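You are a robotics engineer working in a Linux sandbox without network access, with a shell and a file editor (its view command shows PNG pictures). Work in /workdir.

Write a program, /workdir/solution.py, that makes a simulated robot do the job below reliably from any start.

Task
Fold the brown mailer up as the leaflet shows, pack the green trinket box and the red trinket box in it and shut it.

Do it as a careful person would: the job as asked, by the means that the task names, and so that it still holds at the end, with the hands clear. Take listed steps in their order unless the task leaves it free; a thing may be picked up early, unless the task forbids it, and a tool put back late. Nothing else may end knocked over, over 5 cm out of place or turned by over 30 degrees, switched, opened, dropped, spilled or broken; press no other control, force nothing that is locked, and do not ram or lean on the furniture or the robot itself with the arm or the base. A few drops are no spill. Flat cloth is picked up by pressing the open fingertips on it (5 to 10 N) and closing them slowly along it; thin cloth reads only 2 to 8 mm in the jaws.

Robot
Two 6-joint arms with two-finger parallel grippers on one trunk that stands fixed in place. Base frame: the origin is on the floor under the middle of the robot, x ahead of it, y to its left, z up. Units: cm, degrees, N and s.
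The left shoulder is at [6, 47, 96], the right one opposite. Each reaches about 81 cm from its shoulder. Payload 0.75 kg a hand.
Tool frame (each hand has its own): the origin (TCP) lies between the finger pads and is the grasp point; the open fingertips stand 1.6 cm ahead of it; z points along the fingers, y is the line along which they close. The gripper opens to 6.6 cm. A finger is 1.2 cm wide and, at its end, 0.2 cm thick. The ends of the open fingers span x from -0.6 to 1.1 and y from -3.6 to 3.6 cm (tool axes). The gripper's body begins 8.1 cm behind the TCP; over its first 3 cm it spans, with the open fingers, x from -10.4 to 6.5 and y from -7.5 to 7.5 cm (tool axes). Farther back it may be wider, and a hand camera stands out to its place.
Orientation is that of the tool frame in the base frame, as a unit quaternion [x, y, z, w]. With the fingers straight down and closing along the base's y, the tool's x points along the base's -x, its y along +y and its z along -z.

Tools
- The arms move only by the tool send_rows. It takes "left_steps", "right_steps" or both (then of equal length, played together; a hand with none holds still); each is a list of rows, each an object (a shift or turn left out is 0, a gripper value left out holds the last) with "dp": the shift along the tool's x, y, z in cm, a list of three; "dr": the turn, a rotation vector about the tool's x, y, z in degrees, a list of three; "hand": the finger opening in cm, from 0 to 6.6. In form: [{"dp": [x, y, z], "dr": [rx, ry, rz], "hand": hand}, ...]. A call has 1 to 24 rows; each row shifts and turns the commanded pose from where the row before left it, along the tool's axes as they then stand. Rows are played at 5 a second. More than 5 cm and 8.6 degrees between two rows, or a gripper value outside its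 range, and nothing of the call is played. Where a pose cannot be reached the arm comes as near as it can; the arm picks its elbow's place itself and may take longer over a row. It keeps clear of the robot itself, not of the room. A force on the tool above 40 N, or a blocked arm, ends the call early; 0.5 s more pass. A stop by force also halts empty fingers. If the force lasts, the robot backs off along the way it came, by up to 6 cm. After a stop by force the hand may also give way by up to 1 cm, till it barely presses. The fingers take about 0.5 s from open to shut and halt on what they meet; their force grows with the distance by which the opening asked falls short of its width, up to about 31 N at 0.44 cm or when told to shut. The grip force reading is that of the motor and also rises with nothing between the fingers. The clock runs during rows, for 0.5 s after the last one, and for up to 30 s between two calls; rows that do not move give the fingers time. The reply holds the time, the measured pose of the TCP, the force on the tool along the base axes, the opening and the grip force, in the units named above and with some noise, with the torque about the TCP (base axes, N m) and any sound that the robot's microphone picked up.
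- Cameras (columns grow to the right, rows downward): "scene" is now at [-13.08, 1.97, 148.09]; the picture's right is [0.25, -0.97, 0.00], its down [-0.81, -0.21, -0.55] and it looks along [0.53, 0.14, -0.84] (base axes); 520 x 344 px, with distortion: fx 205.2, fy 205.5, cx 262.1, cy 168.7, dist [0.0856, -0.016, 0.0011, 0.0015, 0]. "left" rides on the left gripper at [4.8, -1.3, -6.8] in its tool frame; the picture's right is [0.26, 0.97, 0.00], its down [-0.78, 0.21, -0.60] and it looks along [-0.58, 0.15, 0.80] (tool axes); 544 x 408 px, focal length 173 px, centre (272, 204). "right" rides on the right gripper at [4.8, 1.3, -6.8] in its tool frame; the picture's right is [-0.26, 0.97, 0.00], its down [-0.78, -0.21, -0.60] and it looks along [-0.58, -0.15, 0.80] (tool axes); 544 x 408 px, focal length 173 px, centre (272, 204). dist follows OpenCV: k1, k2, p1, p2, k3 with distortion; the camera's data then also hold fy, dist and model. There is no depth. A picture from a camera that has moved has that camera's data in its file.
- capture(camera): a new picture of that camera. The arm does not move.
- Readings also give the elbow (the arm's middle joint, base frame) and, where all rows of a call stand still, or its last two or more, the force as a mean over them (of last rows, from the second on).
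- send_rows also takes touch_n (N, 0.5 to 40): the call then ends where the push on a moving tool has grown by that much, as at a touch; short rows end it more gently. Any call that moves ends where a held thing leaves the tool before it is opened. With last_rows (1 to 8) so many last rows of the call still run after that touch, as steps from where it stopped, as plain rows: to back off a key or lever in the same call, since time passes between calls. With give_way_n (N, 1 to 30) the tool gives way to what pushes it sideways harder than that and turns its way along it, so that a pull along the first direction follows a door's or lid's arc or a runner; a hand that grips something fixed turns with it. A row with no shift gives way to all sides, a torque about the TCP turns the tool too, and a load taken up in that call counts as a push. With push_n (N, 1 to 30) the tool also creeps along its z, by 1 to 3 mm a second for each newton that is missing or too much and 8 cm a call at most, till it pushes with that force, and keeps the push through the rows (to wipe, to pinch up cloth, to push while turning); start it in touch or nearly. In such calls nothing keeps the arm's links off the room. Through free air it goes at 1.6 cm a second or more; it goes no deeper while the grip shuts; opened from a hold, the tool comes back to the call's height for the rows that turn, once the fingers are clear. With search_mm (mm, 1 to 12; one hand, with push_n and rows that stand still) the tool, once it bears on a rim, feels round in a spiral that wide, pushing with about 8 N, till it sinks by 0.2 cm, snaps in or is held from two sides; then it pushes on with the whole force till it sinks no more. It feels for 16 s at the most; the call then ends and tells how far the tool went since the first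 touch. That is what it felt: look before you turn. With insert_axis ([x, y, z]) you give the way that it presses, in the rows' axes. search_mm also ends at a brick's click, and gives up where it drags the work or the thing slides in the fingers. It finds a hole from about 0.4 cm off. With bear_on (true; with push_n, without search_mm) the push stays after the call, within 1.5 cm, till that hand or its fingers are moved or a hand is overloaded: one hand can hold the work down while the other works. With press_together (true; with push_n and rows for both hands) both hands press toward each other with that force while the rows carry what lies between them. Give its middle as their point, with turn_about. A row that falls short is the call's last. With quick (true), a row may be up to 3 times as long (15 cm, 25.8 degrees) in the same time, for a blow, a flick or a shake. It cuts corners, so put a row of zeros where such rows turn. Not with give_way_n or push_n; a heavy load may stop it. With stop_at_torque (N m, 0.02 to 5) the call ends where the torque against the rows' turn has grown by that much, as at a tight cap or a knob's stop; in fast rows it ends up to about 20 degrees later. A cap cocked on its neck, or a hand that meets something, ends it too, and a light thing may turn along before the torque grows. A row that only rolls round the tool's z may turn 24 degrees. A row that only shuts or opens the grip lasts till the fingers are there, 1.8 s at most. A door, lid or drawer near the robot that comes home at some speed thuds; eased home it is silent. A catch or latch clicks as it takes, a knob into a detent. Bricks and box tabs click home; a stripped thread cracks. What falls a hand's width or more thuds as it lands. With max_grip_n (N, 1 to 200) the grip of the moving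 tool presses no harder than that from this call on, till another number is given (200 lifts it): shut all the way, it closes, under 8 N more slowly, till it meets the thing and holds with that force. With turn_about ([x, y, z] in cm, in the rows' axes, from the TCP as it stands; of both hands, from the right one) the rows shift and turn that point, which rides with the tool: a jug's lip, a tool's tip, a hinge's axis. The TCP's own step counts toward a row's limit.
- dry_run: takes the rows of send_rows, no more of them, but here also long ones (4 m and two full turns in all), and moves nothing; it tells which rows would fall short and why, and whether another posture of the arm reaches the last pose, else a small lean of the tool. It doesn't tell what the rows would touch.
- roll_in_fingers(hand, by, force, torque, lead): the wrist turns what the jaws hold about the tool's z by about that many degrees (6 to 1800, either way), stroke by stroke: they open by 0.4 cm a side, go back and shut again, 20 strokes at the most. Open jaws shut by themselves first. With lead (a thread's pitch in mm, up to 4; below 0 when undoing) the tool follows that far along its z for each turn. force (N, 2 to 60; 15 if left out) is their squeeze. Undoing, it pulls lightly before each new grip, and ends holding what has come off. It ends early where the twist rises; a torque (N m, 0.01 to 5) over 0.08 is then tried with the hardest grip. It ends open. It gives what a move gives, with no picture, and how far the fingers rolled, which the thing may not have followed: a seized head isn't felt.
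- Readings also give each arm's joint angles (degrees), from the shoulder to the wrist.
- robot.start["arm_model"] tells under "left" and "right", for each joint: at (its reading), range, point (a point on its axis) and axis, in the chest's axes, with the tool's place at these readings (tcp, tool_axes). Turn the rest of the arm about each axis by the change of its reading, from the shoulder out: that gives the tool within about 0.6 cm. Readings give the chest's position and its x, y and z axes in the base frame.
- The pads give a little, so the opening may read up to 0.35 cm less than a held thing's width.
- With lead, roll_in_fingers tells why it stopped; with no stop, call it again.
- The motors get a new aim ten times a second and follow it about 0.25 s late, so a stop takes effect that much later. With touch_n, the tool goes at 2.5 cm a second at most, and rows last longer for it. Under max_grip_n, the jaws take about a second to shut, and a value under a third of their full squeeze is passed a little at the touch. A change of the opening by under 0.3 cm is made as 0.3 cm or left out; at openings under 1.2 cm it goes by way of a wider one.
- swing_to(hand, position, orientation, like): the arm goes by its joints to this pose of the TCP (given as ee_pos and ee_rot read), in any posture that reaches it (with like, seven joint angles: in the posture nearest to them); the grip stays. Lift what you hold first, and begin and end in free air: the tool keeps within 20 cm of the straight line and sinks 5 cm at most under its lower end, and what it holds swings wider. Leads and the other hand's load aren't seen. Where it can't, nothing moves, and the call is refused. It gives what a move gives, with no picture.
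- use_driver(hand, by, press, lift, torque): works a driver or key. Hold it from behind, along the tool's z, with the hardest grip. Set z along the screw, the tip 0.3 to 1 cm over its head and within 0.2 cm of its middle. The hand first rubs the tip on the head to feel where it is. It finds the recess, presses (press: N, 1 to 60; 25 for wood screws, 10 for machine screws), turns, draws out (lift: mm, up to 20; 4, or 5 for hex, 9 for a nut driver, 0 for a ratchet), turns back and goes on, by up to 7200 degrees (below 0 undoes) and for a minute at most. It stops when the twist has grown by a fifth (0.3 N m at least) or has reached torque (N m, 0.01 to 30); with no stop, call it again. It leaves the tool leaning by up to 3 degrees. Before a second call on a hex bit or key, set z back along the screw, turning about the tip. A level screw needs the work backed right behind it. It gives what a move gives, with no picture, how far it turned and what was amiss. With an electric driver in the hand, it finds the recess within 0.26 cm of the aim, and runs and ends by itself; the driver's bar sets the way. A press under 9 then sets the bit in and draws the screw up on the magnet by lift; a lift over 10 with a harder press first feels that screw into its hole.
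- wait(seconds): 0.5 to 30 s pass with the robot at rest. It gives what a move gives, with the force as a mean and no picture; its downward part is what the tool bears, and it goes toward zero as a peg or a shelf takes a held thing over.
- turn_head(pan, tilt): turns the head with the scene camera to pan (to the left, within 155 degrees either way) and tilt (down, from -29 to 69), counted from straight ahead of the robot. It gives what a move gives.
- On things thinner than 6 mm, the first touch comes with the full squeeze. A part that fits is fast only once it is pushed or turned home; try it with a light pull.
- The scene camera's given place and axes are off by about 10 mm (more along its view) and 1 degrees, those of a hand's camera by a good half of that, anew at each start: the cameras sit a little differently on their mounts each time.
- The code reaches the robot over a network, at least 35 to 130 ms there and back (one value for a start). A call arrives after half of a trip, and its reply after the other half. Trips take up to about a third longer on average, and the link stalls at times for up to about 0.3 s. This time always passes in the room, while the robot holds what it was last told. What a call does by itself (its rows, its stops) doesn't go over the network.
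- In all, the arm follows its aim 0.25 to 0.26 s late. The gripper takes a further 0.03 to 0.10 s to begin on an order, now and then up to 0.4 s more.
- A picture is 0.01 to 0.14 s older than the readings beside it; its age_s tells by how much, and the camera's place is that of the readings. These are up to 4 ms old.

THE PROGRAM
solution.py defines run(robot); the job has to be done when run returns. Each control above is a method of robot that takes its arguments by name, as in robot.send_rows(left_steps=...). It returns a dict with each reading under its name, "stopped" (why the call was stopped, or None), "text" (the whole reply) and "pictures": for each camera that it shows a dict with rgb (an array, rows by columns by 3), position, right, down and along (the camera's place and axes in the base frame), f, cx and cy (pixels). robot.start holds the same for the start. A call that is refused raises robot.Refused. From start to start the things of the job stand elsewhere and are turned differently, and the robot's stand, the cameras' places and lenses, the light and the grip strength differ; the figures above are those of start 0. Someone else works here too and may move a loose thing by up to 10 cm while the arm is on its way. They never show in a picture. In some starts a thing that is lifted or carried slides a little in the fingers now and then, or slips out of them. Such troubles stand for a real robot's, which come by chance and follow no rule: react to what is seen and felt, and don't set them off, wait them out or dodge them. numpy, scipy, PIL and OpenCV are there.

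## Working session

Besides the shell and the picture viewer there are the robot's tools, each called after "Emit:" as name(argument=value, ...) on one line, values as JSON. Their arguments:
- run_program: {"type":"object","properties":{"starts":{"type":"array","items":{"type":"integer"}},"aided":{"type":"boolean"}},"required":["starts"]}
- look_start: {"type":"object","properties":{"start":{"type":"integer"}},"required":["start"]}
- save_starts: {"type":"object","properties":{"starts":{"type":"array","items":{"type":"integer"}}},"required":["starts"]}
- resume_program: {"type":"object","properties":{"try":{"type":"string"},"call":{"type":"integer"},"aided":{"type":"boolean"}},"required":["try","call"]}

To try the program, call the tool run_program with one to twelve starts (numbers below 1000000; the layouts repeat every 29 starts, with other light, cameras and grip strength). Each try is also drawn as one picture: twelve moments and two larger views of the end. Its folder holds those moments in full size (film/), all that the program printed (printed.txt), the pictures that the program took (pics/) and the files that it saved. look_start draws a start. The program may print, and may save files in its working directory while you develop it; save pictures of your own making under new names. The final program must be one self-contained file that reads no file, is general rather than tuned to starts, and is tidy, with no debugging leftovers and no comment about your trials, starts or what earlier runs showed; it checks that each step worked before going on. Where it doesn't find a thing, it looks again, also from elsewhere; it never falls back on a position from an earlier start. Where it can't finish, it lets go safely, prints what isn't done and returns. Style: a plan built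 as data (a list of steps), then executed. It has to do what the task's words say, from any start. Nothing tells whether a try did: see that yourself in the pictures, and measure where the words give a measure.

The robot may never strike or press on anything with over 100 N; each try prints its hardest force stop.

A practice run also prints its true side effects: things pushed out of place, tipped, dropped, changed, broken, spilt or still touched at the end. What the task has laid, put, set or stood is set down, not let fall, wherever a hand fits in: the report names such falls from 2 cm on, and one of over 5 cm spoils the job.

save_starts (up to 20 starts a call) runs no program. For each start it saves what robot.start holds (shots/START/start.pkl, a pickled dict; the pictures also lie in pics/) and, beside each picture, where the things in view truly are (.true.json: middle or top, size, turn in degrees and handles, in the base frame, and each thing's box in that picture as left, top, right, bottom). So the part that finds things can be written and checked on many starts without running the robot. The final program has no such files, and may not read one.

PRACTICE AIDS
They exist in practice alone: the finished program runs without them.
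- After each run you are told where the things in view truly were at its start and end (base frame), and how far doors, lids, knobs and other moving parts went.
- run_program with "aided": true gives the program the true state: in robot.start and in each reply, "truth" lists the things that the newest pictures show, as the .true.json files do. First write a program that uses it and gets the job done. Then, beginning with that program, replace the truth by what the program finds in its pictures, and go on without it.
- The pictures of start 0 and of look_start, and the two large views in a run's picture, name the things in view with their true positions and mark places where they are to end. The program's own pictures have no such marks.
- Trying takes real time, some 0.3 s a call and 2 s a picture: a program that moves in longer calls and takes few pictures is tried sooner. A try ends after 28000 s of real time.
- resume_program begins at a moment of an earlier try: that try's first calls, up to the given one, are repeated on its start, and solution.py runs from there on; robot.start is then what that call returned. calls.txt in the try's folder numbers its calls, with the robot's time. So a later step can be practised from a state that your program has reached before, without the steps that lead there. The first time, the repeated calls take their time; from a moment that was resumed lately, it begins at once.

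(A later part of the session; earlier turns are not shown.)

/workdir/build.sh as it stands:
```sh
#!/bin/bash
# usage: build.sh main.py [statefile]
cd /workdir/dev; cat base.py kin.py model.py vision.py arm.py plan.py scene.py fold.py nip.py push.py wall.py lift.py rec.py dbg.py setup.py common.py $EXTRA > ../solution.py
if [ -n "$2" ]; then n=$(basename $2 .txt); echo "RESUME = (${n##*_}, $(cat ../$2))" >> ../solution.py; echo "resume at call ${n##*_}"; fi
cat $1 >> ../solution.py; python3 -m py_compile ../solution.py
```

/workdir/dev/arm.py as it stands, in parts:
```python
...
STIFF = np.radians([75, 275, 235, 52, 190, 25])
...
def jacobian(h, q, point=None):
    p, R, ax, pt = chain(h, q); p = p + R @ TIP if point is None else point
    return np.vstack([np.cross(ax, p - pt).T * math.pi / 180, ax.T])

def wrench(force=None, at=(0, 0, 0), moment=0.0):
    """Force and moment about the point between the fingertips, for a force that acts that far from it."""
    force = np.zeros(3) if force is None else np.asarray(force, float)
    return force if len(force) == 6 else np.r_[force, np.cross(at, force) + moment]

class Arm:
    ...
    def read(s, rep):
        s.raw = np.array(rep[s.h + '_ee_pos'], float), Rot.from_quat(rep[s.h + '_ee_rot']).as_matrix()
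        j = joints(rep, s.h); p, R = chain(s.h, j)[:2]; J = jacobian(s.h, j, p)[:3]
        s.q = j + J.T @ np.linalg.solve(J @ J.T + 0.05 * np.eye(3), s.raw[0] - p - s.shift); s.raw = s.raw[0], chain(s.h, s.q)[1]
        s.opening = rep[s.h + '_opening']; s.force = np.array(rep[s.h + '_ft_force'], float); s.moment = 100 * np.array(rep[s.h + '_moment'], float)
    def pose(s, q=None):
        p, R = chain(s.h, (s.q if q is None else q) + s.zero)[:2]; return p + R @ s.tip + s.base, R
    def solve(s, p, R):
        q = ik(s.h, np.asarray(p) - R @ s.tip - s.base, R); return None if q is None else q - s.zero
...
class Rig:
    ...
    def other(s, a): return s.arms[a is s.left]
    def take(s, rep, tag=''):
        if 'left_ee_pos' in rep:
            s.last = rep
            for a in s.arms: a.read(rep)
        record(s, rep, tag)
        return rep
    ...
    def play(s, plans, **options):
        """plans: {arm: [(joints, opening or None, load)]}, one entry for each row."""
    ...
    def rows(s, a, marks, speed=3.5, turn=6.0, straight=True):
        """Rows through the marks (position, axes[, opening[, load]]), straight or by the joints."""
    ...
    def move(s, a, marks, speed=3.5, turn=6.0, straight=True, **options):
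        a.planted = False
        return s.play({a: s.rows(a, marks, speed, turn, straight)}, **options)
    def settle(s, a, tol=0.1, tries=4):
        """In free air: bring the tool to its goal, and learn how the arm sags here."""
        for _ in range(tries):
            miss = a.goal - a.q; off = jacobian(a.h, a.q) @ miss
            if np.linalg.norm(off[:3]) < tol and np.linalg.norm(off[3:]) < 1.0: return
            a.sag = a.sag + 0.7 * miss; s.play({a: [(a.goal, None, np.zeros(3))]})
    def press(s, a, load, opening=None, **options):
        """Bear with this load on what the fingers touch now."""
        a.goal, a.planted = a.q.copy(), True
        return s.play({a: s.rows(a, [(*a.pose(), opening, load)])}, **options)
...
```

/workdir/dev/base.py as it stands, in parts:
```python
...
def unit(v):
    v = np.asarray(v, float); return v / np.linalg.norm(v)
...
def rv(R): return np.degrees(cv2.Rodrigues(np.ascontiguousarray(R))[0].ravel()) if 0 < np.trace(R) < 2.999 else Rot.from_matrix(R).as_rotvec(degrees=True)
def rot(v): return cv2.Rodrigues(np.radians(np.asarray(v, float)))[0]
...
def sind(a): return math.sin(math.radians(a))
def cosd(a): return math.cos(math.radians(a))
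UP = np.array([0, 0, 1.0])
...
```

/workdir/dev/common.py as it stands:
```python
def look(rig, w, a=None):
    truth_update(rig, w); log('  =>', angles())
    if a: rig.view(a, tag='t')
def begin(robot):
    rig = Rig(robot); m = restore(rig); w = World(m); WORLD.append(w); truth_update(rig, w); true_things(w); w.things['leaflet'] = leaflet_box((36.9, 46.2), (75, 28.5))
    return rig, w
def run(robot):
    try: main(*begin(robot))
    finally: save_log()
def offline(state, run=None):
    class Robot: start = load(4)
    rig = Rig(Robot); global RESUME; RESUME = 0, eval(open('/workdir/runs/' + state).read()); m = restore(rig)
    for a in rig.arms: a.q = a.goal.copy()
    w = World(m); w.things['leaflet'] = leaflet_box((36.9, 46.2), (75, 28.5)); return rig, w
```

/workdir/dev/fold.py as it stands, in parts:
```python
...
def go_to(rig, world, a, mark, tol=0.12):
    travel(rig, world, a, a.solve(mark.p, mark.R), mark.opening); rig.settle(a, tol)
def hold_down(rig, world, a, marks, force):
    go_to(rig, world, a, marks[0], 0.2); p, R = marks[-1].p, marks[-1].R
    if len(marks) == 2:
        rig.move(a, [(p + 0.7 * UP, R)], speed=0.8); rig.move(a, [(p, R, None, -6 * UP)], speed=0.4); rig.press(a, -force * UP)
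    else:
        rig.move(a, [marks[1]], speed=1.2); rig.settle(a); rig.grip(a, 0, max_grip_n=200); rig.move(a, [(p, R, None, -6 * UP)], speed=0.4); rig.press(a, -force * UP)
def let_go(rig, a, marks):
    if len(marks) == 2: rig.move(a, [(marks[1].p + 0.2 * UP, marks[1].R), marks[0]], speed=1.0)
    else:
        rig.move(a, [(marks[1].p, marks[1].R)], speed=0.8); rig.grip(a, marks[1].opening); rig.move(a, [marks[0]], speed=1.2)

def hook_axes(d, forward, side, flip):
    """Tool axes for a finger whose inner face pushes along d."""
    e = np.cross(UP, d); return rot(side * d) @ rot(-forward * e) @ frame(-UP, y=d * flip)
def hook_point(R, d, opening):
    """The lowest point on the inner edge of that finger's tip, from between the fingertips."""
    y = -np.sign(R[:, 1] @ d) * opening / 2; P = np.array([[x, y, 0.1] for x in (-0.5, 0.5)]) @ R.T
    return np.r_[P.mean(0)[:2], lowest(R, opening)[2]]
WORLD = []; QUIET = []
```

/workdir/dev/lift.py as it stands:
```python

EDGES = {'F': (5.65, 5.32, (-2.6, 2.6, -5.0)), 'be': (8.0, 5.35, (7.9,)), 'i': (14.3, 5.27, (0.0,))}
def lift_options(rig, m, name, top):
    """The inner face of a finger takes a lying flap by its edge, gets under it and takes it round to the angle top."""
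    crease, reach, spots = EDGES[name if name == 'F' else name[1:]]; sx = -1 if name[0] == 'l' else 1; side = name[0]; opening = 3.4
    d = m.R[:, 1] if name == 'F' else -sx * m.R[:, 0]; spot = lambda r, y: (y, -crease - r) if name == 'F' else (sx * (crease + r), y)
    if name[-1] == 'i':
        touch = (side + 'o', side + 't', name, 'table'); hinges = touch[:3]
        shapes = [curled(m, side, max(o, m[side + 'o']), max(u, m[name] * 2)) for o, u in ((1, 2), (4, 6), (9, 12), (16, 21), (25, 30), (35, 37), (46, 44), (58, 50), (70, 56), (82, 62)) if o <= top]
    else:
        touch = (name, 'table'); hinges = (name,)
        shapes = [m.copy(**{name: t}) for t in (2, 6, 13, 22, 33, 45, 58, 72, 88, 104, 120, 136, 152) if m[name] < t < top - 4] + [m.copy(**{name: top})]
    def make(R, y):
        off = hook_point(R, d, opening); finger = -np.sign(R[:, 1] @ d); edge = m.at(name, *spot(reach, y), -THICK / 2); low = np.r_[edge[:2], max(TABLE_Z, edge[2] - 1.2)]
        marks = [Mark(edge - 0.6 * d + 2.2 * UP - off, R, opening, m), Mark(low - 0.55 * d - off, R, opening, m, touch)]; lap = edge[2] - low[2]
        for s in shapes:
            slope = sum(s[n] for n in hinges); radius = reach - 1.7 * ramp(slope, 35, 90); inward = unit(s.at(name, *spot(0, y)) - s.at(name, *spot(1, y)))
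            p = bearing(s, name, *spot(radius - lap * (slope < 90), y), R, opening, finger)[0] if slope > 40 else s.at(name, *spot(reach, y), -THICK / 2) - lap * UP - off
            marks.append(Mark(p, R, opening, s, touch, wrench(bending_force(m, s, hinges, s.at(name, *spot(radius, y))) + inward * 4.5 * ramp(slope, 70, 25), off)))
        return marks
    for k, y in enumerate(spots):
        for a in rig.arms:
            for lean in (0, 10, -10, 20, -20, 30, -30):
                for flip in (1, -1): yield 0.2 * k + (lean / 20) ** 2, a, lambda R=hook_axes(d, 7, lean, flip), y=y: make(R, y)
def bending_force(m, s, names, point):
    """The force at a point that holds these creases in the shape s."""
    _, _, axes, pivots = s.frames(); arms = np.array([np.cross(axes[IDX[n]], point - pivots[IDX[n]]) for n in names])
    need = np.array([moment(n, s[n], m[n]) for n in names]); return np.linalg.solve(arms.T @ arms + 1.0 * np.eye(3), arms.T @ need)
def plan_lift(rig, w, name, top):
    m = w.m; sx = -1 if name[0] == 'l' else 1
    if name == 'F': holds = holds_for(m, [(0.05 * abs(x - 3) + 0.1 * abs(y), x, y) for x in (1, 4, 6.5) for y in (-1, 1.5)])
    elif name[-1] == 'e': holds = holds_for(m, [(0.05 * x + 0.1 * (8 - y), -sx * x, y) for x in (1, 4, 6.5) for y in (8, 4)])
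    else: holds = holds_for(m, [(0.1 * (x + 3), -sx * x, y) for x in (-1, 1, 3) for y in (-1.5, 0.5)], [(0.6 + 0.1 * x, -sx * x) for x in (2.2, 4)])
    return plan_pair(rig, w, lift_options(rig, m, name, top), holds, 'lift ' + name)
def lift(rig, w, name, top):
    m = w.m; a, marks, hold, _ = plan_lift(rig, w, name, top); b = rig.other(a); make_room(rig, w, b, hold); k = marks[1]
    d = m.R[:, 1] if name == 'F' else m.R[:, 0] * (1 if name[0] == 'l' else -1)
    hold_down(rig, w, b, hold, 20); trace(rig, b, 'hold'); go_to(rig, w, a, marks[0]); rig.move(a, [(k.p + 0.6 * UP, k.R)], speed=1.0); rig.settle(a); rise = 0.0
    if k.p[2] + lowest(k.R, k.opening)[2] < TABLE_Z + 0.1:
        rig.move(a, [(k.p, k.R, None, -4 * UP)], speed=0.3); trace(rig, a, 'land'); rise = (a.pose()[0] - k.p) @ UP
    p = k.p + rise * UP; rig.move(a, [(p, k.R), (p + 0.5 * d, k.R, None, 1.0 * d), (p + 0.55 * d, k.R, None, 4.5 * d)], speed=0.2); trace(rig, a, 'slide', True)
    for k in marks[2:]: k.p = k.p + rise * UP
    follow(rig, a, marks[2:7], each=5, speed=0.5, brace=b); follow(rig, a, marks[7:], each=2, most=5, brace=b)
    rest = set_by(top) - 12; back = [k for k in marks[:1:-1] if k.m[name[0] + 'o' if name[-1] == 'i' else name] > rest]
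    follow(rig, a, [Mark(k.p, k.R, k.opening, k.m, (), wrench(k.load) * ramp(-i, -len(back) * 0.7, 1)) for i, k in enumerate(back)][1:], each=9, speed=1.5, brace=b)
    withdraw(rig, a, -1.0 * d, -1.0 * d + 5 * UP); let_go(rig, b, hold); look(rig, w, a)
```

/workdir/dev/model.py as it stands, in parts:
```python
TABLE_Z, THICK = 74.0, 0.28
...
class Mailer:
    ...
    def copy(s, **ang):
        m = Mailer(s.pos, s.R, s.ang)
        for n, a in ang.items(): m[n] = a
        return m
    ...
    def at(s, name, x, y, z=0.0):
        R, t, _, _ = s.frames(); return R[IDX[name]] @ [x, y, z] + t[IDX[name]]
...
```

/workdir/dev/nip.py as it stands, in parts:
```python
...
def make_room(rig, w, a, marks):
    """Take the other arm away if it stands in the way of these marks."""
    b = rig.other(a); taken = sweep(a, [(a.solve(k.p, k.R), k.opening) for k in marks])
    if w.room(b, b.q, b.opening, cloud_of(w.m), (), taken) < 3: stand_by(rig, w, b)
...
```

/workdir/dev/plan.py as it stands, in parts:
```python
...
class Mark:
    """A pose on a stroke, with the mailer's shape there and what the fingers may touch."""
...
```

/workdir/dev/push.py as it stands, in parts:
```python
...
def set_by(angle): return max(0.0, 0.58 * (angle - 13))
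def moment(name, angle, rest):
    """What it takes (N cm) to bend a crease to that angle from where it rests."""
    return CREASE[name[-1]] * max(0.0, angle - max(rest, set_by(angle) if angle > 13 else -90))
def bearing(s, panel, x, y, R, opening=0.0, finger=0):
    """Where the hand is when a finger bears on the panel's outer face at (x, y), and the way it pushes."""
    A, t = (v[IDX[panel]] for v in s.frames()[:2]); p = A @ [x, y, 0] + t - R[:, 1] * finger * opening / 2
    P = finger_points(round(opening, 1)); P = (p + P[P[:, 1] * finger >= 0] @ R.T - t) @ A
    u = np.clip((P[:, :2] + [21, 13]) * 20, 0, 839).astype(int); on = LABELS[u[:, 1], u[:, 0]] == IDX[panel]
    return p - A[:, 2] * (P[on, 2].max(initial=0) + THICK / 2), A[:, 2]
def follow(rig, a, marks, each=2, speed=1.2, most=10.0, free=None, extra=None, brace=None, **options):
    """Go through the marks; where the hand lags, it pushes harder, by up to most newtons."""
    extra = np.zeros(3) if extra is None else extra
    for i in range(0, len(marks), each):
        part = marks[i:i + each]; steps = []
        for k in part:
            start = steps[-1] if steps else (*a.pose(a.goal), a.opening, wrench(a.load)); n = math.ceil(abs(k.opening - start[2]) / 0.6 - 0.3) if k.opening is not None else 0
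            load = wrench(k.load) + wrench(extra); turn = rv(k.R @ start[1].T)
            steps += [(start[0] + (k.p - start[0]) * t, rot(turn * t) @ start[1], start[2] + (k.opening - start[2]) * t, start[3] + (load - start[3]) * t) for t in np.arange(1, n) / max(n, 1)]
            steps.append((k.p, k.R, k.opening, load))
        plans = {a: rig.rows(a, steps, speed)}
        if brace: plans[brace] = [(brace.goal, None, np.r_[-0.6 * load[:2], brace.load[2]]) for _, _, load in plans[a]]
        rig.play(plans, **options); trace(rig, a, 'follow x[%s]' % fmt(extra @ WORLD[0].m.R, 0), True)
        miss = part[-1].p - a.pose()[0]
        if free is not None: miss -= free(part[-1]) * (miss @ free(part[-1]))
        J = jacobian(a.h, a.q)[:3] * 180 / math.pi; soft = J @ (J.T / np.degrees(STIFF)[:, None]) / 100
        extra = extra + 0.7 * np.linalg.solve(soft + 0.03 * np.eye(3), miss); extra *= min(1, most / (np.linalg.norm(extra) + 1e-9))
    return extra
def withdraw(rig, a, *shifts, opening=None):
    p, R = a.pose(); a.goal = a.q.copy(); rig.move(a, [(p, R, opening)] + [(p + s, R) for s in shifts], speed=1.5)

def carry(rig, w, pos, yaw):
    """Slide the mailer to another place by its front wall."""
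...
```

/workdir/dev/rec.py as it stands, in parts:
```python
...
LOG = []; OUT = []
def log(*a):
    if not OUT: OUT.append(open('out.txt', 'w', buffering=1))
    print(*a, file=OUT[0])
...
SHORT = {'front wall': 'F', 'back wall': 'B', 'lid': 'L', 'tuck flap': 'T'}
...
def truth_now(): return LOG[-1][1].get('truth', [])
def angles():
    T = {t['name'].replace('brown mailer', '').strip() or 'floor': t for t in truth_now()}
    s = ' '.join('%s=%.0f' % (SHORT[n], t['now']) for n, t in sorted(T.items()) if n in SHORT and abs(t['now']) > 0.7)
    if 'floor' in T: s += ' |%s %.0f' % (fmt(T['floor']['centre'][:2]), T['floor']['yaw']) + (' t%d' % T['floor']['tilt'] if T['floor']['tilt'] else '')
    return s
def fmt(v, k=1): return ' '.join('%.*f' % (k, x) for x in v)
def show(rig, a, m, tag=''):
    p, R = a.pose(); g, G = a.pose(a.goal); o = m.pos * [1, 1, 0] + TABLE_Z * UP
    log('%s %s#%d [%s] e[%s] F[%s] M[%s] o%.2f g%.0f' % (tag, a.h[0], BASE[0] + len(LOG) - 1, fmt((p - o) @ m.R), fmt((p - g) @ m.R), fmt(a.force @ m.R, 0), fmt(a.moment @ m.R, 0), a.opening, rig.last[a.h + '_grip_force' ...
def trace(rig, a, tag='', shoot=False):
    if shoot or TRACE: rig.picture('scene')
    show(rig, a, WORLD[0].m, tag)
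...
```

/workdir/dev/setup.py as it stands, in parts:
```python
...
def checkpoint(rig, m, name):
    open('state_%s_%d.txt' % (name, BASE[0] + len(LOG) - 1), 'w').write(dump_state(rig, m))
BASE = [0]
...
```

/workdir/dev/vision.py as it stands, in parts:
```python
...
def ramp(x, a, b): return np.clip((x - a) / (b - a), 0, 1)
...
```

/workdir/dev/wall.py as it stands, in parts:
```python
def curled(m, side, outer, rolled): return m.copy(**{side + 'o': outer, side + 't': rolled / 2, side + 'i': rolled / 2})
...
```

```bash
cd /workdir && sed 's/F=87 //; s/rfe=-34 //; s/lfe=-34 //' runs/025_start4/out.txt; ls runs/025_start4 | grep state
```

```text
plan lift lbe left cost 2.06 gaps 0.59 0.55 z [ 0.12  0.   -0.99] x [ 0. -1. -0.] hold [6.5  4.   0.44] [-0.45  0.15 -0.88]
hold r#207 [6.6 3.9 0.4] e[-0.0 0.0 -0.0] F[-4 4 16] M[-10 7 2] o0.00 g26 |35.8 7.0 -73
above l#216 [-12.2 7.8 1.0] e[0.0 -0.1 0.0] F[2 2 -3] M[-5 6 -3] o3.41 g0 |35.8 7.0 -73
land l#217 [-12.1 7.9 0.4] e[0.1 -0.0 0.1] F[1 -1 2] M[-4 3 -1] o3.41 g0 |35.8 7.0 -73
press l#218 [-12.1 7.8 0.4] e[-0.0 -0.0 -0.0] F[1 1 1] M[1 4 -1] o3.41 g0 |35.8 7.0 -73
slide l#220 [-11.5 7.6 0.3] e[0.1 -0.3 -0.1] F[-5 -1 4] M[2 14 -2] o3.46 g1 |35.8 7.0 -73
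squeeze l#222 [-11.5 7.5 0.3] e[0.1 -0.0 0.0] F[-4 2 0] M[-2 17 -4] o3.48 g2 |35.8 7.0 -73
ease l#224 [-11.5 7.5 0.3] e[-0.1 -0.0 0.0] F[-4 0 -1] M[6 0 0] o3.46 g1 |35.8 6.9 -73
up 4 l#226 [-11.5 7.5 0.8] e[0.0 0.0 0.1] F[0 3 -3] M[-7 12 -5] o3.46 g2 lbe=5 |35.8 6.9 -73
up 8 l#228 [-11.5 7.5 1.2] e[0.0 -0.0 0.1] F[1 3 -4] M[10 -2 -2] o3.46 g1 lbe=10 |35.8 6.9 -73
up 12 l#230 [-11.2 7.5 1.6] e[0.3 0.0 0.2] F[-1 1 -2] M[2 -3 -8] o3.41 g0 |35.8 6.9 -72
up 15 l#232 [-10.9 7.3 2.0] e[0.4 -0.2 0.3] F[-1 1 -2] M[2 -3 -2] o3.41 g0 |35.8 6.9 -72
wait l#234 [-10.8 7.3 2.1] e[0.5 -0.2 0.4] F[-1 0 -3] M[4 -3 -2] o3.41 g0 |35.8 6.9 -72
above l#238 [-12.2 7.8 0.9] e[-0.0 -0.1 -0.1] F[2 1 -1] M[-6 4 -10] o3.41 g0 |35.8 6.9 -72
land l#239 [-12.4 7.9 0.3] e[-0.1 -0.0 -0.0] F[-2 -1 2] M[1 -3 -1] o3.41 g0 |35.8 6.9 -72
press l#240 [-12.4 7.9 0.3] e[-0.0 -0.0 -0.0] F[1 0 1] M[5 -9 -2] o3.41 g0 |35.8 6.9 -72
slide l#242 [-12.3 7.8 0.3] e[-0.4 -0.0 -0.0] F[-11 -1 10] M[2 45 -4] o3.54 g4 |35.8 6.9 -72
squeeze l#244 [-11.5 7.0 0.4] e[0.8 -0.8 0.1] F[-3 1 -1] M[2 17 2] o3.46 g2 |35.8 6.9 -72
ease l#246 [-11.5 7.0 0.4] e[0.0 0.0 0.0] F[-3 2 -2] M[3 20 -5] o3.48 g2 |35.8 6.9 -72
up 4 l#248 [-11.4 7.1 0.9] e[0.1 0.1 0.1] F[-1 3 -4] M[2 5 -4] o3.51 g3 lbe=5 |35.8 6.9 -73
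up 8 l#250 [-11.4 7.1 1.2] e[0.0 0.0 0.1] F[-2 2 -3] M[-0 -1 -1] o3.48 g2 lbe=9 |35.8 6.9 -73
up 12 l#252 [-11.3 7.1 1.6] e[0.1 -0.0 0.1] F[-1 0 -3] M[9 0 -2] o3.43 g1 lbe=14 |35.8 6.9 -73
up 15 l#254 [-10.8 6.9 2.1] e[0.6 -0.2 0.4] F[0 -0 -3] M[8 -2 2] o3.41 g0 |35.8 6.9 -73
wait l#256 [-10.7 6.9 2.3] e[0.7 -0.2 0.5] F[-0 1 -3] M[4 2 4] o3.41 g0 |35.8 6.9 -73
above l#262 [-12.4 7.9 0.8] e[-0.1 0.0 -0.1] F[-3 -2 2] M[-6 4 1] o3.41 g0 |35.8 6.9 -73
land l#263 [-12.3 8.0 0.3] e[-0.1 0.1 -0.0] F[-3 -1 5] M[-5 15 4] o3.43 g1 |35.8 6.9 -73
press l#264 [-12.3 8.0 0.3] e[-0.0 -0.0 -0.0] F[-1 -1 4] M[-1 10 1] o3.43 g1 |35.8 6.9 -73
slide l#266 [-12.3 8.0 0.3] e[-0.5 0.0 -0.0] F[-11 -2 8] M[4 23 -1] o3.51 g4 |35.8 6.9 -73
squeeze l#268 [-11.4 7.4 0.5] e[0.8 -0.5 0.2] F[-6 0 -0] M[-9 15 -6] o3.48 g3 |35.8 6.9 -73
ease l#270 [-11.4 7.4 0.5] e[0.0 -0.0 0.0] F[-6 1 -1] M[5 8 -2] o3.51 g3 |35.8 6.9 -73
up 4 l#272 [-11.2 7.5 0.9] e[0.1 0.1 0.0] F[-5 3 -2] M[3 16 -11] o3.54 g4 lbe=4 |35.9 6.9 -73
up 8 l#274 [-10.2 7.0 1.7] e[1.0 -0.6 0.5] F[-0 -0 -2] M[1 6 1] o3.41 g0 |35.9 6.9 -73
up 12 l#276 [-9.1 6.4 2.0] e[1.1 -0.5 0.4] F[-4 -1 2] M[1 -6 -2] o3.41 g0 |35.9 6.9 -73
up 15 l#278 [-8.1 5.8 2.2] e[1.1 -0.7 0.4] F[-4 -1 1] M[1 -6 -3] o3.41 g0 |35.9 6.9 -73
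wait l#280 [-8.0 5.8 2.2] e[1.1 -0.6 0.4] F[-2 -1 1] M[2 -1 -2] o3.41 g0 |35.9 6.9 -73
state_ready_213.txt
```

```bash
cd /workdir && cat > dev/e16.py <<'E'
def main(rig, w):
    m = w.m; a, b = rig.left, rig.right; b.planted = True; d = m.R[:, 0]; R = hook_axes(d, 5, 0, np.sign(a.pose()[1][:, 1] @ d)); O = 6.0; off = hook_point(R, d, O)
    edge = m.at('lbe', -13.35, 7.9, -THICK / 2); p = edge - 0.5 * d - off; p[2] = TABLE_Z - off[2]
    def tr(tag): trace(rig, a, tag + ' tip[%s] g%.1f' % (fmt((a.pose()[0] + hook_point(a.pose()[1], d, a.opening) - edge) @ m.R, 2), rig.last['left_grip_force']), True)
    for g, ts in ((2, (5, 10, 15)), (4, (5, 10, 15)), (3, (5, 10, 15, 22, 30, 38, 46))):
        rig.move(a, [(p + 0.6 * UP, R, O)], speed=1.0, max_grip_n=200); rig.settle(a); rig.move(a, [(p, R, None, -1 * UP)], speed=0.3); tr('land')
        rig.press(a, 0 * UP, 0, max_grip_n=1.5); tr('touch')
        rig.press(a, 2 * g * d, 0, max_grip_n=g); tr('squeeze'); p0 = a.pose()[0]
        for t in ts:
            rig.move(a, [(p0 + 5.35 * sind(t) * UP + 5.35 * (1 - cosd(t)) * d, R, None, 2 * g * d + UP * (moment('e', t, 0) / 5.35 / cosd(t) - 2 * g * math.tan(math.radians(t))))], speed=0.4); tr('up %d' % t)
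        rig.take(rig.robot.wait(seconds=3)); tr('wait')
        withdraw(rig, a, -1.0 * d, -1.0 * d + UP, opening=O)
E
./build.sh e16.py runs/025_start4/state_ready_213.txt
```

```text
resume at call 213
```

Emit:
resume_program(try="025_start4", call=213, aided=true)

```text
start 4: the program ran to its end; ended at 275 s after 61 calls; force stops 0; side effects: parcel is still touched; picture: runs/026_start4/film.png
truly, at the start (base frame, cm): brown mailer middle [36.8, 13.6, 74.1], turned -76.0 degrees; green trinket box middle [57.3, -11.4, 75.7], turned 76.0 degrees; brown mailer inside top [37.2, 13.7, 74.3], turned -76.0 degrees; red trinket box middle [59.2, -4.3, 75.7], turned 76.0 degrees; brown mailer front wall middle [28.8, 11.6, 74.1], turned to 0.0 degrees (shut 90.0, open 0.0); brown mailer left front ear middle [26.4, 21.8, 74.1], turned to -0.0 degrees (shut 90.0, open 0.0); brown mailer left outer wall middle [34.2, 24.3, 74.1], turned to -0.0 degrees (shut 90.0, open 0.0); brown mailer left wall top middle [33.5, 27.2, 74.1], turned to 0.0 degrees (shut 90.0, open 0.0); brown mailer left inner wall middle [32.8, 30.0, 74.1], turned to 0.0 degrees (shut 90.0, open 0.0); brown mailer back wall middle [44.9, 15.6, 74.1], turned to -0.0 degrees (shut 90.0, open 0.0); brown mailer left back ear middle [42.3, 25.7, 74.1], turned to 0.0 degrees (shut 90.0, open 0.0); brown mailer right front ear middle [31.4, 1.5, 74.1], turned to -0.0 degrees (shut 90.0, open 0.0); brown mailer right outer wall middle [39.5, 2.9, 74.1], turned to -0.0 degrees (shut 90.0, open 0.0); brown mailer right wall top middle [40.2, 0.0, 74.1], turned to 0.0 degrees (shut 90.0, open 0.0); brown mailer right back ear middle [47.3, 5.4, 74.1], turned to 0.0 degrees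 (shut 90.0, open 0.0); brown mailer lid middle [52.8, 17.5, 74.1], turned to -0.0 degrees (shut 90.0, open 0.0)
truly, at the end (base frame, cm): brown mailer middle [36.1, 6.8, 74.1], turned -74.0 degrees; green trinket box middle [57.4, -11.8, 75.7], turned 77.0 degrees; brown mailer inside top [36.4, 6.9, 74.3], turned -74.0 degrees; red trinket box middle [59.1, -4.6, 75.7], turned 77.0 degrees; brown mailer left back ear middle [41.2, 18.6, 75.8], turned to 39.9 degrees (shut 90.0, open 0.0); brown mailer right back ear middle [46.8, -1.0, 74.2], turned to 1.4 degrees (shut 90.0, open 0.0); brown mailer right outer wall middle [39.0, -3.8, 74.2], turned to 1.0 degrees (shut 90.0, open 0.0); brown mailer right wall top middle [39.8, -6.6, 74.2], turned to -0.1 degrees (shut 90.0, open 0.0); brown mailer back wall middle [44.1, 9.1, 74.2], turned to 0.3 degrees (shut 90.0, open 0.0); brown mailer left outer wall middle [33.1, 17.4, 74.2], turned to 0.0 degrees (shut 90.0, open 0.0); brown mailer right inner wall middle [40.6, -9.5, 74.3], turned to -0.1 degrees (shut 90.0, open 0.0); brown mailer left wall top middle [32.3, 20.3, 74.2], turned to -0.0 degrees (shut 90.0, open 0.0); brown mailer right front ear middle [31.9, -4.8, 76.6], turned to -34.0 degrees (shut 90.0, open 0.0); brown mailer left lid wing middle [49.5, 20.1, 74.2], turned to 0.3 degrees (shut 90.0, open 0.0); brown mailer left inner wall middle [31.5, 23.1, 74.2], turned to -0.0 degrees (shut 90.0, open 0.0); brown mailer front wall middle [30.5, 5.3, 76.8], turned to 86.8 degrees (shut 90.0, open 0.0)
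truly, parts that move: brown mailer front wall turns from 90 (shut) to 0 (open) degrees: 0 at the start, 0 to 86.9 on the way, 86.8 at the end; brown mailer left front ear turns from 90 (shut) to 0 (open) degrees: -0 at the start, -34 to -0 on the way, -34 at the end; brown mailer left outer wall turns from 90 (shut) to 0 (open) degrees: -0 at the start, -0 to 0.6 on the way, 0 at the end; brown mailer left wall top turns from 90 (shut) to 0 (open) degrees: 0 at the start, 0 to 0 on the way, -0 at the end; brown mailer left inner wall turns from 90 (shut) to 0 (open) degrees: 0 at the start, 0 to 0 on the way, -0 at the end; brown mailer back wall turns from 90 (shut) to 0 (open) degrees: -0 at the start, -0 to 0.3 on the way, 0.3 at the end; brown mailer left back ear turns from 90 (shut) to 0 (open) degrees: 0 at the start, 0 to 73.7 on the way, 39.9 at the end; brown mailer right front ear turns from 90 (shut) to 0 (open) degrees: -0 at the start, -34 to -0 on the way, -34 at the end
```

```bash
cd /workdir && sed 's/F=87 //; s/rfe=-34 //; s/lfe=-34 //' runs/026_start4/out.txt
```

```text
land tip[-0.39 0.04 -0.04] g0.0 l#218 [-10.8 7.9 0.4] e[0.1 0.0 0.0] F[-2 -1 1] M[4 -3 -2] o6.01 g0 |35.8 7.0 -73
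touch tip[0.15 0.07 0.05] g1.5 l#220 [-10.9 8.0 0.4] e[-0.2 0.0 0.0] F[-3 -1 -1] M[-8 10 -4] o4.55 g2 lbe=1 |35.8 7.0 -73
squeeze tip[0.24 0.11 0.10] g2.7 l#222 [-11.0 8.0 0.4] e[-0.0 0.0 0.0] F[-6 0 -1] M[8 7 -6] o4.32 g3 lbe=1 |35.8 7.0 -73
up 5 tip[0.26 0.09 0.54] g1.8 l#224 [-11.0 8.0 0.9] e[-0.0 -0.0 -0.0] F[-2 0 -3] M[5 -7 1] o4.29 g2 lbe=6 |35.8 6.9 -73
up 10 tip[0.39 0.18 1.06] g1.2 l#226 [-10.8 8.1 1.4] e[0.1 0.1 0.0] F[-3 1 -3] M[4 -6 -4] o4.29 g1 lbe=12 |35.9 6.9 -73
up 15 tip[0.53 0.21 1.56] g1.3 l#228 [-10.9 8.1 1.9] e[-0.1 0.1 0.1] F[-4 1 -3] M[6 1 -7] o3.87 g1 lbe=17 |35.9 6.9 -73
wait tip[0.61 0.22 1.65] g2.0 l#230 [-10.8 8.1 2.0] e[-0.0 0.1 0.1] F[-5 1 -3] M[2 3 -9] o3.87 g2 lbe=19 |35.9 6.9 -73
land tip[-0.50 0.01 -0.05] g0.1 l#236 [-10.9 7.9 0.4] e[-0.0 0.0 -0.0] F[-0 -0 4] M[1 15 -3] o5.98 g0 lbe=4 |35.9 6.9 -73
touch tip[0.22 0.02 0.04] g0.1 l#238 [-11.1 7.9 0.4] e[-0.2 0.0 0.0] F[-1 -1 -1] M[1 2 1] o4.19 g0 lbe=4 |35.9 6.9 -73
squeeze tip[0.42 0.11 0.09] g3.6 l#240 [-11.2 8.0 0.4] e[-0.2 0.1 0.0] F[-8 0 -0] M[8 15 -6] o3.43 g4 lbe=4 |35.9 6.9 -74
up 5 tip[0.56 0.24 0.61] g3.7 l#242 [-11.1 8.1 0.9] e[0.1 0.1 0.1] F[-3 3 -2] M[1 15 -5] o3.43 g4 lbe=10 |36.0 6.9 -74
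up 10 tip[0.71 0.25 1.20] g4.2 l#244 [-11.1 8.2 1.5] e[0.0 0.1 0.2] F[-5 1 -1] M[8 10 -7] o3.09 g4 lbe=17 |36.0 6.9 -74
up 15 tip[0.87 0.27 1.66] g4.0 l#246 [-11.1 8.2 1.9] e[-0.0 0.2 0.2] F[-6 2 -2] M[1 6 -5] o2.86 g4 lbe=22 |36.0 6.9 -74
wait tip[0.93 0.30 1.72] g3.5 l#248 [-11.0 8.2 2.0] e[0.0 0.2 0.3] F[-7 1 -0] M[-1 16 -6] o2.86 g4 lbe=23 |36.0 6.9 -74
land tip[-0.50 -0.06 -0.06] g0.4 l#253 [-10.9 7.8 0.4] e[-0.0 -0.1 -0.0] F[-2 -1 3] M[4 15 2] o5.95 g0 lbe=7 |36.0 6.9 -74
touch tip[0.29 -0.02 0.03] g0.7 l#255 [-11.0 7.9 0.4] e[-0.1 0.0 0.0] F[-1 -1 -0] M[-0 -7 -4] o4.19 g1 lbe=7 |36.0 6.9 -74
squeeze tip[0.55 -0.02 0.14] g2.0 l#257 [-11.0 7.9 0.4] e[-0.0 -0.0 0.1] F[-6 -1 -1] M[1 7 -7] o3.64 g2 lbe=7 |36.0 6.9 -74
up 5 tip[0.68 0.04 0.63] g2.7 l#259 [-10.9 7.9 1.0] e[0.1 0.1 0.0] F[-3 4 -1] M[9 5 -18] o3.67 g3 lbe=12 |36.0 6.9 -74
up 10 tip[0.84 0.10 1.27] g2.1 l#261 [-10.9 8.0 1.6] e[0.0 0.1 0.2] F[-3 2 -1] M[2 3 -6] o3.30 g2 lbe=20 |36.1 6.9 -74
up 15 tip[1.05 -0.03 1.66] g3.0 l#263 [-10.8 7.9 2.0] e[0.0 0.0 0.1] F[-5 2 -0] M[9 7 -8] o3.04 g3 lbe=24 |36.1 6.8 -74
up 22 tip[1.41 -0.01 2.37] g2.4 l#265 [-10.6 7.9 2.6] e[-0.0 0.0 0.2] F[-6 -0 -0] M[-0 2 -9] o2.68 g2 lbe=33 |36.1 6.8 -74
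up 30 tip[2.55 -0.32 3.08] g0.9 l#267 [-9.9 7.6 3.3] e[0.3 -0.3 0.2] F[-1 1 -2] M[-4 3 -3] o1.74 g1 lbe=52 |36.1 6.8 -74
up 38 tip[4.22 -0.60 3.76] g14.5 l#269 [-8.9 7.3 4.0] e[0.9 -0.6 0.2] F[2 0 -3] M[6 -20 -3] o0.42 g14 lbe=71 |36.1 6.8 -74
up 46 tip[4.37 -0.62 4.18] g4.1 l#271 [-8.8 7.3 4.4] e[0.6 -0.6 0.1] F[-1 -1 -4] M[-2 -11 -6] o0.44 g4 lbe=72 rbe=1 ro=2 |36.1 6.8 -74 t1
wait tip[4.47 -0.63 4.25] g3.2 l#273 [-8.7 7.3 4.4] e[0.7 -0.6 0.1] F[-1 0 -3] M[4 -9 0] o0.42 g3 lbe=74 rbe=2 ro=2 |36.1 6.8 -74 t2
```

```bash
cd /workdir
python3 - <<'E'
s=open('/workdir/dev/lift.py').read()
a=s.index("def lift_options"); b=s.index("def bending_force")
s=s[:a]+'''def inward(m, name): return m.R[:, 1] if name == 'F' else m.R[:, 0] * (1 if name[0] == 'l' else -1)
def lift_options(rig, m, name, top):
    """The inner face of a finger takes a lying flap by its edge, gets under it and takes it round to the angle top."""
    crease, reach, spots, squeeze = EDGES[name if name == 'F' else name[1:]]; sx = -1 if name[0] == 'l' else 1; side = name[0]
    d = inward(m, name); spot = lambda r, y: (y, -crease - r) if name == 'F' else (sx * (crease + r), y)
    if name[-1] == 'i':
        hinges = side + 'o', side + 't', name; steps = (1, 2), (3, 5), (6, 9), (10, 14), (16, 21), (25, 30), (35, 37), (46, 44), (58, 50), (70, 56), (82, 62)
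        shapes = [curled(m, side, max(o, m[side + 'o']), max(u, m[name] * 2)) for o, u in steps if m[side + 'o'] < o <= top]
    else:
        hinges = name,; shapes = [m.copy(**{name: t}) for t in (5, 11, 18, 26, 35, 45, 57, 70, 85, 100, 115, 130, 143, 155) if m[name] + 2 < t < top - 4] + [m.copy(**{name: top})]
    def make(R, y):
        finger = -np.sign(R[:, 1] @ d); edge = m.at(name, *spot(reach, y), -THICK / 2); low = np.r_[edge[:2], max(TABLE_Z, edge[2] - 1.2)]; lap = edge[2] - low[2]
        off = hook_point(R, d, 6.0); touch = (*hinges, 'table'); marks = [Mark(edge - 0.5 * d + 2.2 * UP - off, R, 6.0, m), Mark(low - 0.5 * d - off, R, 6.0, m, touch)]
        for s in shapes:
            slope = sum(s[n] for n in hinges); radius = reach - 1.7 * ramp(slope, 30, 85); along = unit(s.at(name, *spot(0, y)) - s.at(name, *spot(1, y))); off = hook_point(R, d, 3.6)
            p = bearing(s, name, *spot(radius - lap * ramp(slope, 90, 40), y), R, 3.6, finger)[0] if slope > 40 else s.at(name, *spot(reach, y), -THICK / 2) - lap * UP - off
            force = bending_force(m, s, hinges, s.at(name, *spot(radius, y))); force = force + along * max(0, squeeze - force @ d) * ramp(slope, 75, 40)
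            marks.append(Mark(p, R, 3.6, s, touch, wrench(force, off))); marks[-1].slope = slope
        return marks
    for k, y in enumerate(spots):
        for a in rig.arms:
            for lean in (0, 10, -10, 20, -20, 30, -30):
                for flip in (1, -1): yield 0.2 * k + (lean / 20) ** 2, a, lambda R=hook_axes(d, 5.5, lean, flip), y=y: make(R, y)
'''+s[b:]
s=s.replace("{'F': (5.65, 5.32, (-2.6, 2.6, -5.0)), 'be': (8.0, 5.35, (7.9,)), 'i': (14.3, 5.27, (0.0,))}","{'F': (5.65, 5.32, (-2.6, 2.6, -5.0), 10), 'be': (8.0, 5.35, (7.9,), 5), 'i': (14.3, 5.27, (0.0,), 5)}")
s=s[:s.index("def lift(rig")]+'''def lift(rig, w, name, top):
    m = w.m; a, marks, hold, _ = plan_lift(rig, w, name, top); b = rig.other(a); make_room(rig, w, b, hold); k = marks[1]; R = k.R; d = inward(m, name)
    squeeze = EDGES[name if name == 'F' else name[1:]][3]; hold_down(rig, w, b, hold, 24); trace(rig, b, 'hold'); go_to(rig, w, a, marks[0])
    rig.move(a, [(k.p + 0.6 * UP, R)], speed=1.0); rig.settle(a); rig.move(a, [(k.p, R, None, -UP)], speed=0.3); trace(rig, a, 'land')
    rise = min(0.2, (a.pose()[0] - k.p) @ UP) * UP; rig.press(a, 0 * UP, 0, max_grip_n=1.5); brace(rig, b, squeeze * d); rig.press(a, squeeze * d, 0, max_grip_n=squeeze / 2); trace(rig, a, 'squeeze')
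    shift = (a.pose()[0] - k.p - (0.5 - (6.0 - 3.6) / 2) * d) @ d * d; low = [k for k in marks[2:] if k.slope < 37]; high = marks[2 + len(low):]
    for k in low:
        if a.opening < 3.2: shift = shift - (3.6 - a.opening) / 2 * d * 0
        rig.move(a, [(k.p + rise + shift, R, None, k.load)], speed=0.4); trace(rig, a, 'up %d' % k.slope, True)
        if a.opening < 2.4: break
    if a.opening > 1.5:
        rig.play({a: [(a.goal, 3.6 if a.opening > 3.6 else max(a.opening, 2.6), a.load)]}, max_grip_n=200) if False else None
        o = float(np.clip(a.opening, 2.6, 4.6)); off = hook_point(R, d, 3.6) - hook_point(R, d, o)
        for k in high: k.p, k.opening = k.p + off, o
        follow(rig, a, high, most=5, holder=b, max_grip_n=200)
        rest = set_by(top) - 14; back = [k for k in marks[:1:-1] if k.m[name[0] + 'o' if name[-1] == 'i' else name] > rest]
        follow(rig, a, [Mark(k.p, R, o, k.m, (), wrench(k.load) * ramp(-i, -len(back) * 0.7, 1)) for i, k in enumerate(back)][1:], each=9, speed=1.5, holder=b)
    withdraw(rig, a, -1.0 * d, -1.0 * d + 5 * UP, opening=4.0); let_go(rig, b, hold); look(rig, w, a)
'''
s=s.replace("""        if a.opening < 3.2: shift = shift - (3.6 - a.opening) / 2 * d * 0
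""","").replace("""        rig.play({a: [(a.goal, 3.6 if a.opening > 3.6 else max(a.opening, 2.6), a.load)]}, max_grip_n=200) if False else None
""","")
s=s.replace("shift = (a.pose()[0] - k.p - (0.5 - (6.0 - 3.6) / 2) * d) @ d * d","shift = ((a.pose()[0] - k.p) @ d + (6.0 - 3.6) / 2 - 0.5) * d")
open('/workdir/dev/lift.py','w').write(s)
s=open('/workdir/dev/push.py').read()
a=s.index("def follow("); b=s.index("def withdraw")
s=s[:a]+'''def braced(b, load): return [(b.goal, None, np.r_[-0.6 * load[:2], b.load[2]])]
def brace(rig, b, load): rig.play({b: braced(b, load)})
def follow(rig, a, marks, each=1, speed=0.8, most=10.0, extra=None, holder=None, **options):
    """Go through the marks; where the hand lags, it pushes harder, by up to most newtons. The holder leans against the push."""
    extra = np.zeros(3) if extra is None else extra; a.planted = False
    for i in range(0, len(marks), each):
        part = marks[i:i + each]; steps = []
        for k in part:
            start = steps[-1] if steps else (*a.pose(a.goal), a.opening, wrench(a.load)); n = math.ceil(abs(k.opening - start[2]) / 0.6 - 0.3) if k.opening is not None else 0
            load = wrench(k.load) + wrench(extra); turn = rv(k.R @ start[1].T)
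            steps += [(start[0] + (k.p - start[0]) * t, rot(turn * t) @ start[1], start[2] + (k.opening - start[2]) * t, start[3] + (load - start[3]) * t) for t in np.arange(1, n) / max(n, 1)]
            steps.append((k.p, k.R, k.opening, load))
        plans = {a: rig.rows(a, steps, speed)}
        if holder: plans[holder] = [braced(holder, load)[0] for _, _, load in plans[a]]
        rig.play(plans, **options); trace(rig, a, 'follow x[%s]' % fmt(extra @ WORLD[0].m.R, 0), True)
        J = jacobian(a.h, a.q)[:3] * 180 / math.pi; soft = J @ (J.T / np.degrees(STIFF)[:, None]) / 100
        extra = extra + 0.6 * np.linalg.solve(soft + 0.05 * np.eye(3), part[-1].p - a.pose()[0]); extra *= min(1, most / (np.linalg.norm(extra) + 1e-9))
    return extra
'''+s[b:]
open('/workdir/dev/push.py','w').write(s)
s=open('/workdir/dev/rec.py').read()
s=s.replace("def angles():\n    T =","SEEN = {}\ndef angles(full=False):\n    T =")
s=s.replace("""    s = ' '.join('%s=%.0f' % (SHORT[n], t['now']) for n, t in sorted(T.items()) if n in SHORT and abs(t['now']) > 0.7)
    if 'floor' in T: s += ' |%s %.0f' % (fmt(T['floor']['centre'][:2]), T['floor']['yaw']) + (' t%d' % T['floor']['tilt'] if T['floor']['tilt'] else '')
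""","""    new = {SHORT[n]: t['now'] for n, t in sorted(T.items()) if n in SHORT and abs(t['now'] - (0 if full else SEEN.get(SHORT[n], 0))) > 1.4}; SEEN.update(new)
    s = ' '.join('%s=%.0f' % x for x in new.items())
    if 'floor' in T:
        f = T['floor']; x = np.r_[f['centre'][:2], f['yaw'] / 8, f['tilt'] / 8]
        if full or abs(x - SEEN.get('floor', 0)).max() > 0.12: SEEN['floor'] = x; s += ' |%s %.0f' % (fmt(f['centre'][:2]), f['yaw']) + (' t%d' % f['tilt'] if f['tilt'] else '')
""")
s=s.replace("log('%s %s#%d [%s] e[%s] F[%s] M[%s] o%.2f g%.0f' % (tag, a.h[0], BASE[0] + len(LOG) - 1, fmt((p - o) @ m.R), fmt((p - g) @ m.R), fmt(a.force @ m.R, 0), fmt(a.moment @ m.R, 0), a.opening,","log('%s %s%d [%s] e[%s] F[%s] o%.1f g%.0f' % (tag, a.h[0], BASE[0] + len(LOG) - 1, fmt((p - o) @ m.R), fmt((p - g) @ m.R * 10, 0), fmt(a.force @ m.R, 0), a.opening,")
s=s.replace("def fmt(v, k=1): return ' '.join('%.*f' % (k, x) for x in v)","def fmt(v, k=1): return ' '.join('%.*f' % (k, round(x, k) + 0.0) for x in v)")
open('/workdir/dev/rec.py','w').write(s)
s=open('/workdir/dev/common.py').read()
s=s.replace("log('  =>', angles())","log('  =>', angles(True))")
open('/workdir/dev/common.py','w').write(s)
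E
cat > dev/e15.py <<'E'
def main(rig, w):
    carry(rig, w, (34.5, 7.5), -70); checkpoint(rig, w.m, 'carried')
    for ear in ('lbe', 'rbe'):
        for _ in range(2):
            lift(rig, w, ear, 166)
            if w.m[ear] > 70: break
        checkpoint(rig, w.m, ear)
E
./build.sh e15.py runs/022_start4/state_carried_180.txt
```

```text
resume at call 180
```

Emit:
resume_program(try="022_start4", call=180, aided=true)

```text
start 4: the program ran to its end; ended at 344 s after 141 calls; force stops 0; side effects: none; picture: runs/027_start4/film.png
truly, at the start (base frame, cm): brown mailer middle [36.8, 13.6, 74.1], turned -76.0 degrees; green trinket box middle [57.3, -11.4, 75.7], turned 76.0 degrees; brown mailer inside top [37.2, 13.7, 74.3], turned -76.0 degrees; red trinket box middle [59.2, -4.3, 75.7], turned 76.0 degrees; brown mailer front wall middle [28.8, 11.6, 74.1], turned to 0.0 degrees (shut 90.0, open 0.0); brown mailer left front ear middle [26.4, 21.8, 74.1], turned to -0.0 degrees (shut 90.0, open 0.0); brown mailer left outer wall middle [34.2, 24.3, 74.1], turned to -0.0 degrees (shut 90.0, open 0.0); brown mailer left wall top middle [33.5, 27.2, 74.1], turned to 0.0 degrees (shut 90.0, open 0.0); brown mailer left inner wall middle [32.8, 30.0, 74.1], turned to 0.0 degrees (shut 90.0, open 0.0); brown mailer back wall middle [44.9, 15.6, 74.1], turned to -0.0 degrees (shut 90.0, open 0.0); brown mailer left back ear middle [42.3, 25.7, 74.1], turned to 0.0 degrees (shut 90.0, open 0.0); brown mailer right front ear middle [31.4, 1.5, 74.1], turned to -0.0 degrees (shut 90.0, open 0.0); brown mailer right outer wall middle [39.5, 2.9, 74.1], turned to -0.0 degrees (shut 90.0, open 0.0); brown mailer right wall top middle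 [40.2, 0.0, 74.1], turned to 0.0 degrees (shut 90.0, open 0.0); brown mailer right back ear middle [47.3, 5.4, 74.1], turned to 0.0 degrees (shut 90.0, open 0.0); brown mailer lid middle [52.8, 17.5, 74.1], turned to -0.0 degrees (shut 90.0, open 0.0)
truly, at the end (base frame, cm): brown mailer middle [35.5, 7.4, 74.2], turned -73.0 degrees; green trinket box middle [57.3, -11.4, 75.7], turned 76.0 degrees; brown mailer inside top [35.9, 7.5, 74.3], turned -73.0 degrees; red trinket box middle [59.2, -4.3, 75.7], turned 76.0 degrees; brown mailer left back ear middle [41.0, 17.5, 76.6], turned to 87.8 degrees (shut 90.0, open 0.0); brown mailer back wall middle [43.5, 9.8, 74.1], turned to 0.0 degrees (shut 90.0, open 0.0); brown mailer right back ear middle [46.3, -0.3, 74.2], turned to 0.8 degrees (shut 90.0, open 0.0); brown mailer right outer wall middle [38.6, -3.1, 74.2], turned to 0.1 degrees (shut 90.0, open 0.0); brown mailer lid middle [51.3, 12.1, 74.2], turned to 0.0 degrees (shut 90.0, open 0.0); brown mailer right wall top middle [39.5, -6.0, 74.2], turned to -0.1 degrees (shut 90.0, open 0.0); brown mailer left lid wing middle [48.8, 20.9, 74.2], turned to 0.3 degrees (shut 90.0, open 0.0); brown mailer right inner wall middle [40.3, -8.8, 74.2], turned to -0.1 degrees (shut 90.0, open 0.0); brown mailer left outer wall middle [32.4, 18.0, 74.2], turned to 0.3 degrees (shut 90.0, open 0.0); brown mailer right lid wing middle [54.0, 3.4, 74.2], turned to 0.2 degrees (shut 90.0, open 0.0); brown mailer right front ear middle [31.5, -4.2, 76.6], turned to -33.9 degrees (shut 90.0, open 0.0); brown mailer left wall top middle [31.5, 20.8, 74.2], turned to -0.0 degrees (shut 90.0, open 0.0)
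truly, parts that move: brown mailer front wall turns from 90 (shut) to 0 (open) degrees: 0 at the start, 0 to 87.1 on the way, 86.8 at the end; brown mailer left front ear turns from 90 (shut) to 0 (open) degrees: -0 at the start, -34.1 to -0 on the way, -34 at the end; brown mailer left outer wall turns from 90 (shut) to 0 (open) degrees: -0 at the start, -0 to 0.6 on the way, 0.3 at the end; brown mailer left wall top turns from 90 (shut) to 0 (open) degrees: 0 at the start, 0 to 0 on the way, -0 at the end; brown mailer left inner wall turns from 90 (shut) to 0 (open) degrees: 0 at the start, 0 to 0 on the way, -0 at the end; brown mailer back wall turns from 90 (shut) to 0 (open) degrees: -0 at the start, -0.1 to -0 on the way, 0 at the end; brown mailer left back ear turns from 90 (shut) to 0 (open) degrees: 0 at the start, 0 to 172 on the way, 87.8 at the end; brown mailer right front ear turns from 90 (shut) to 0 (open) degrees: -0 at the start, -34.1 to -0 on the way, -33.9 at the end
```

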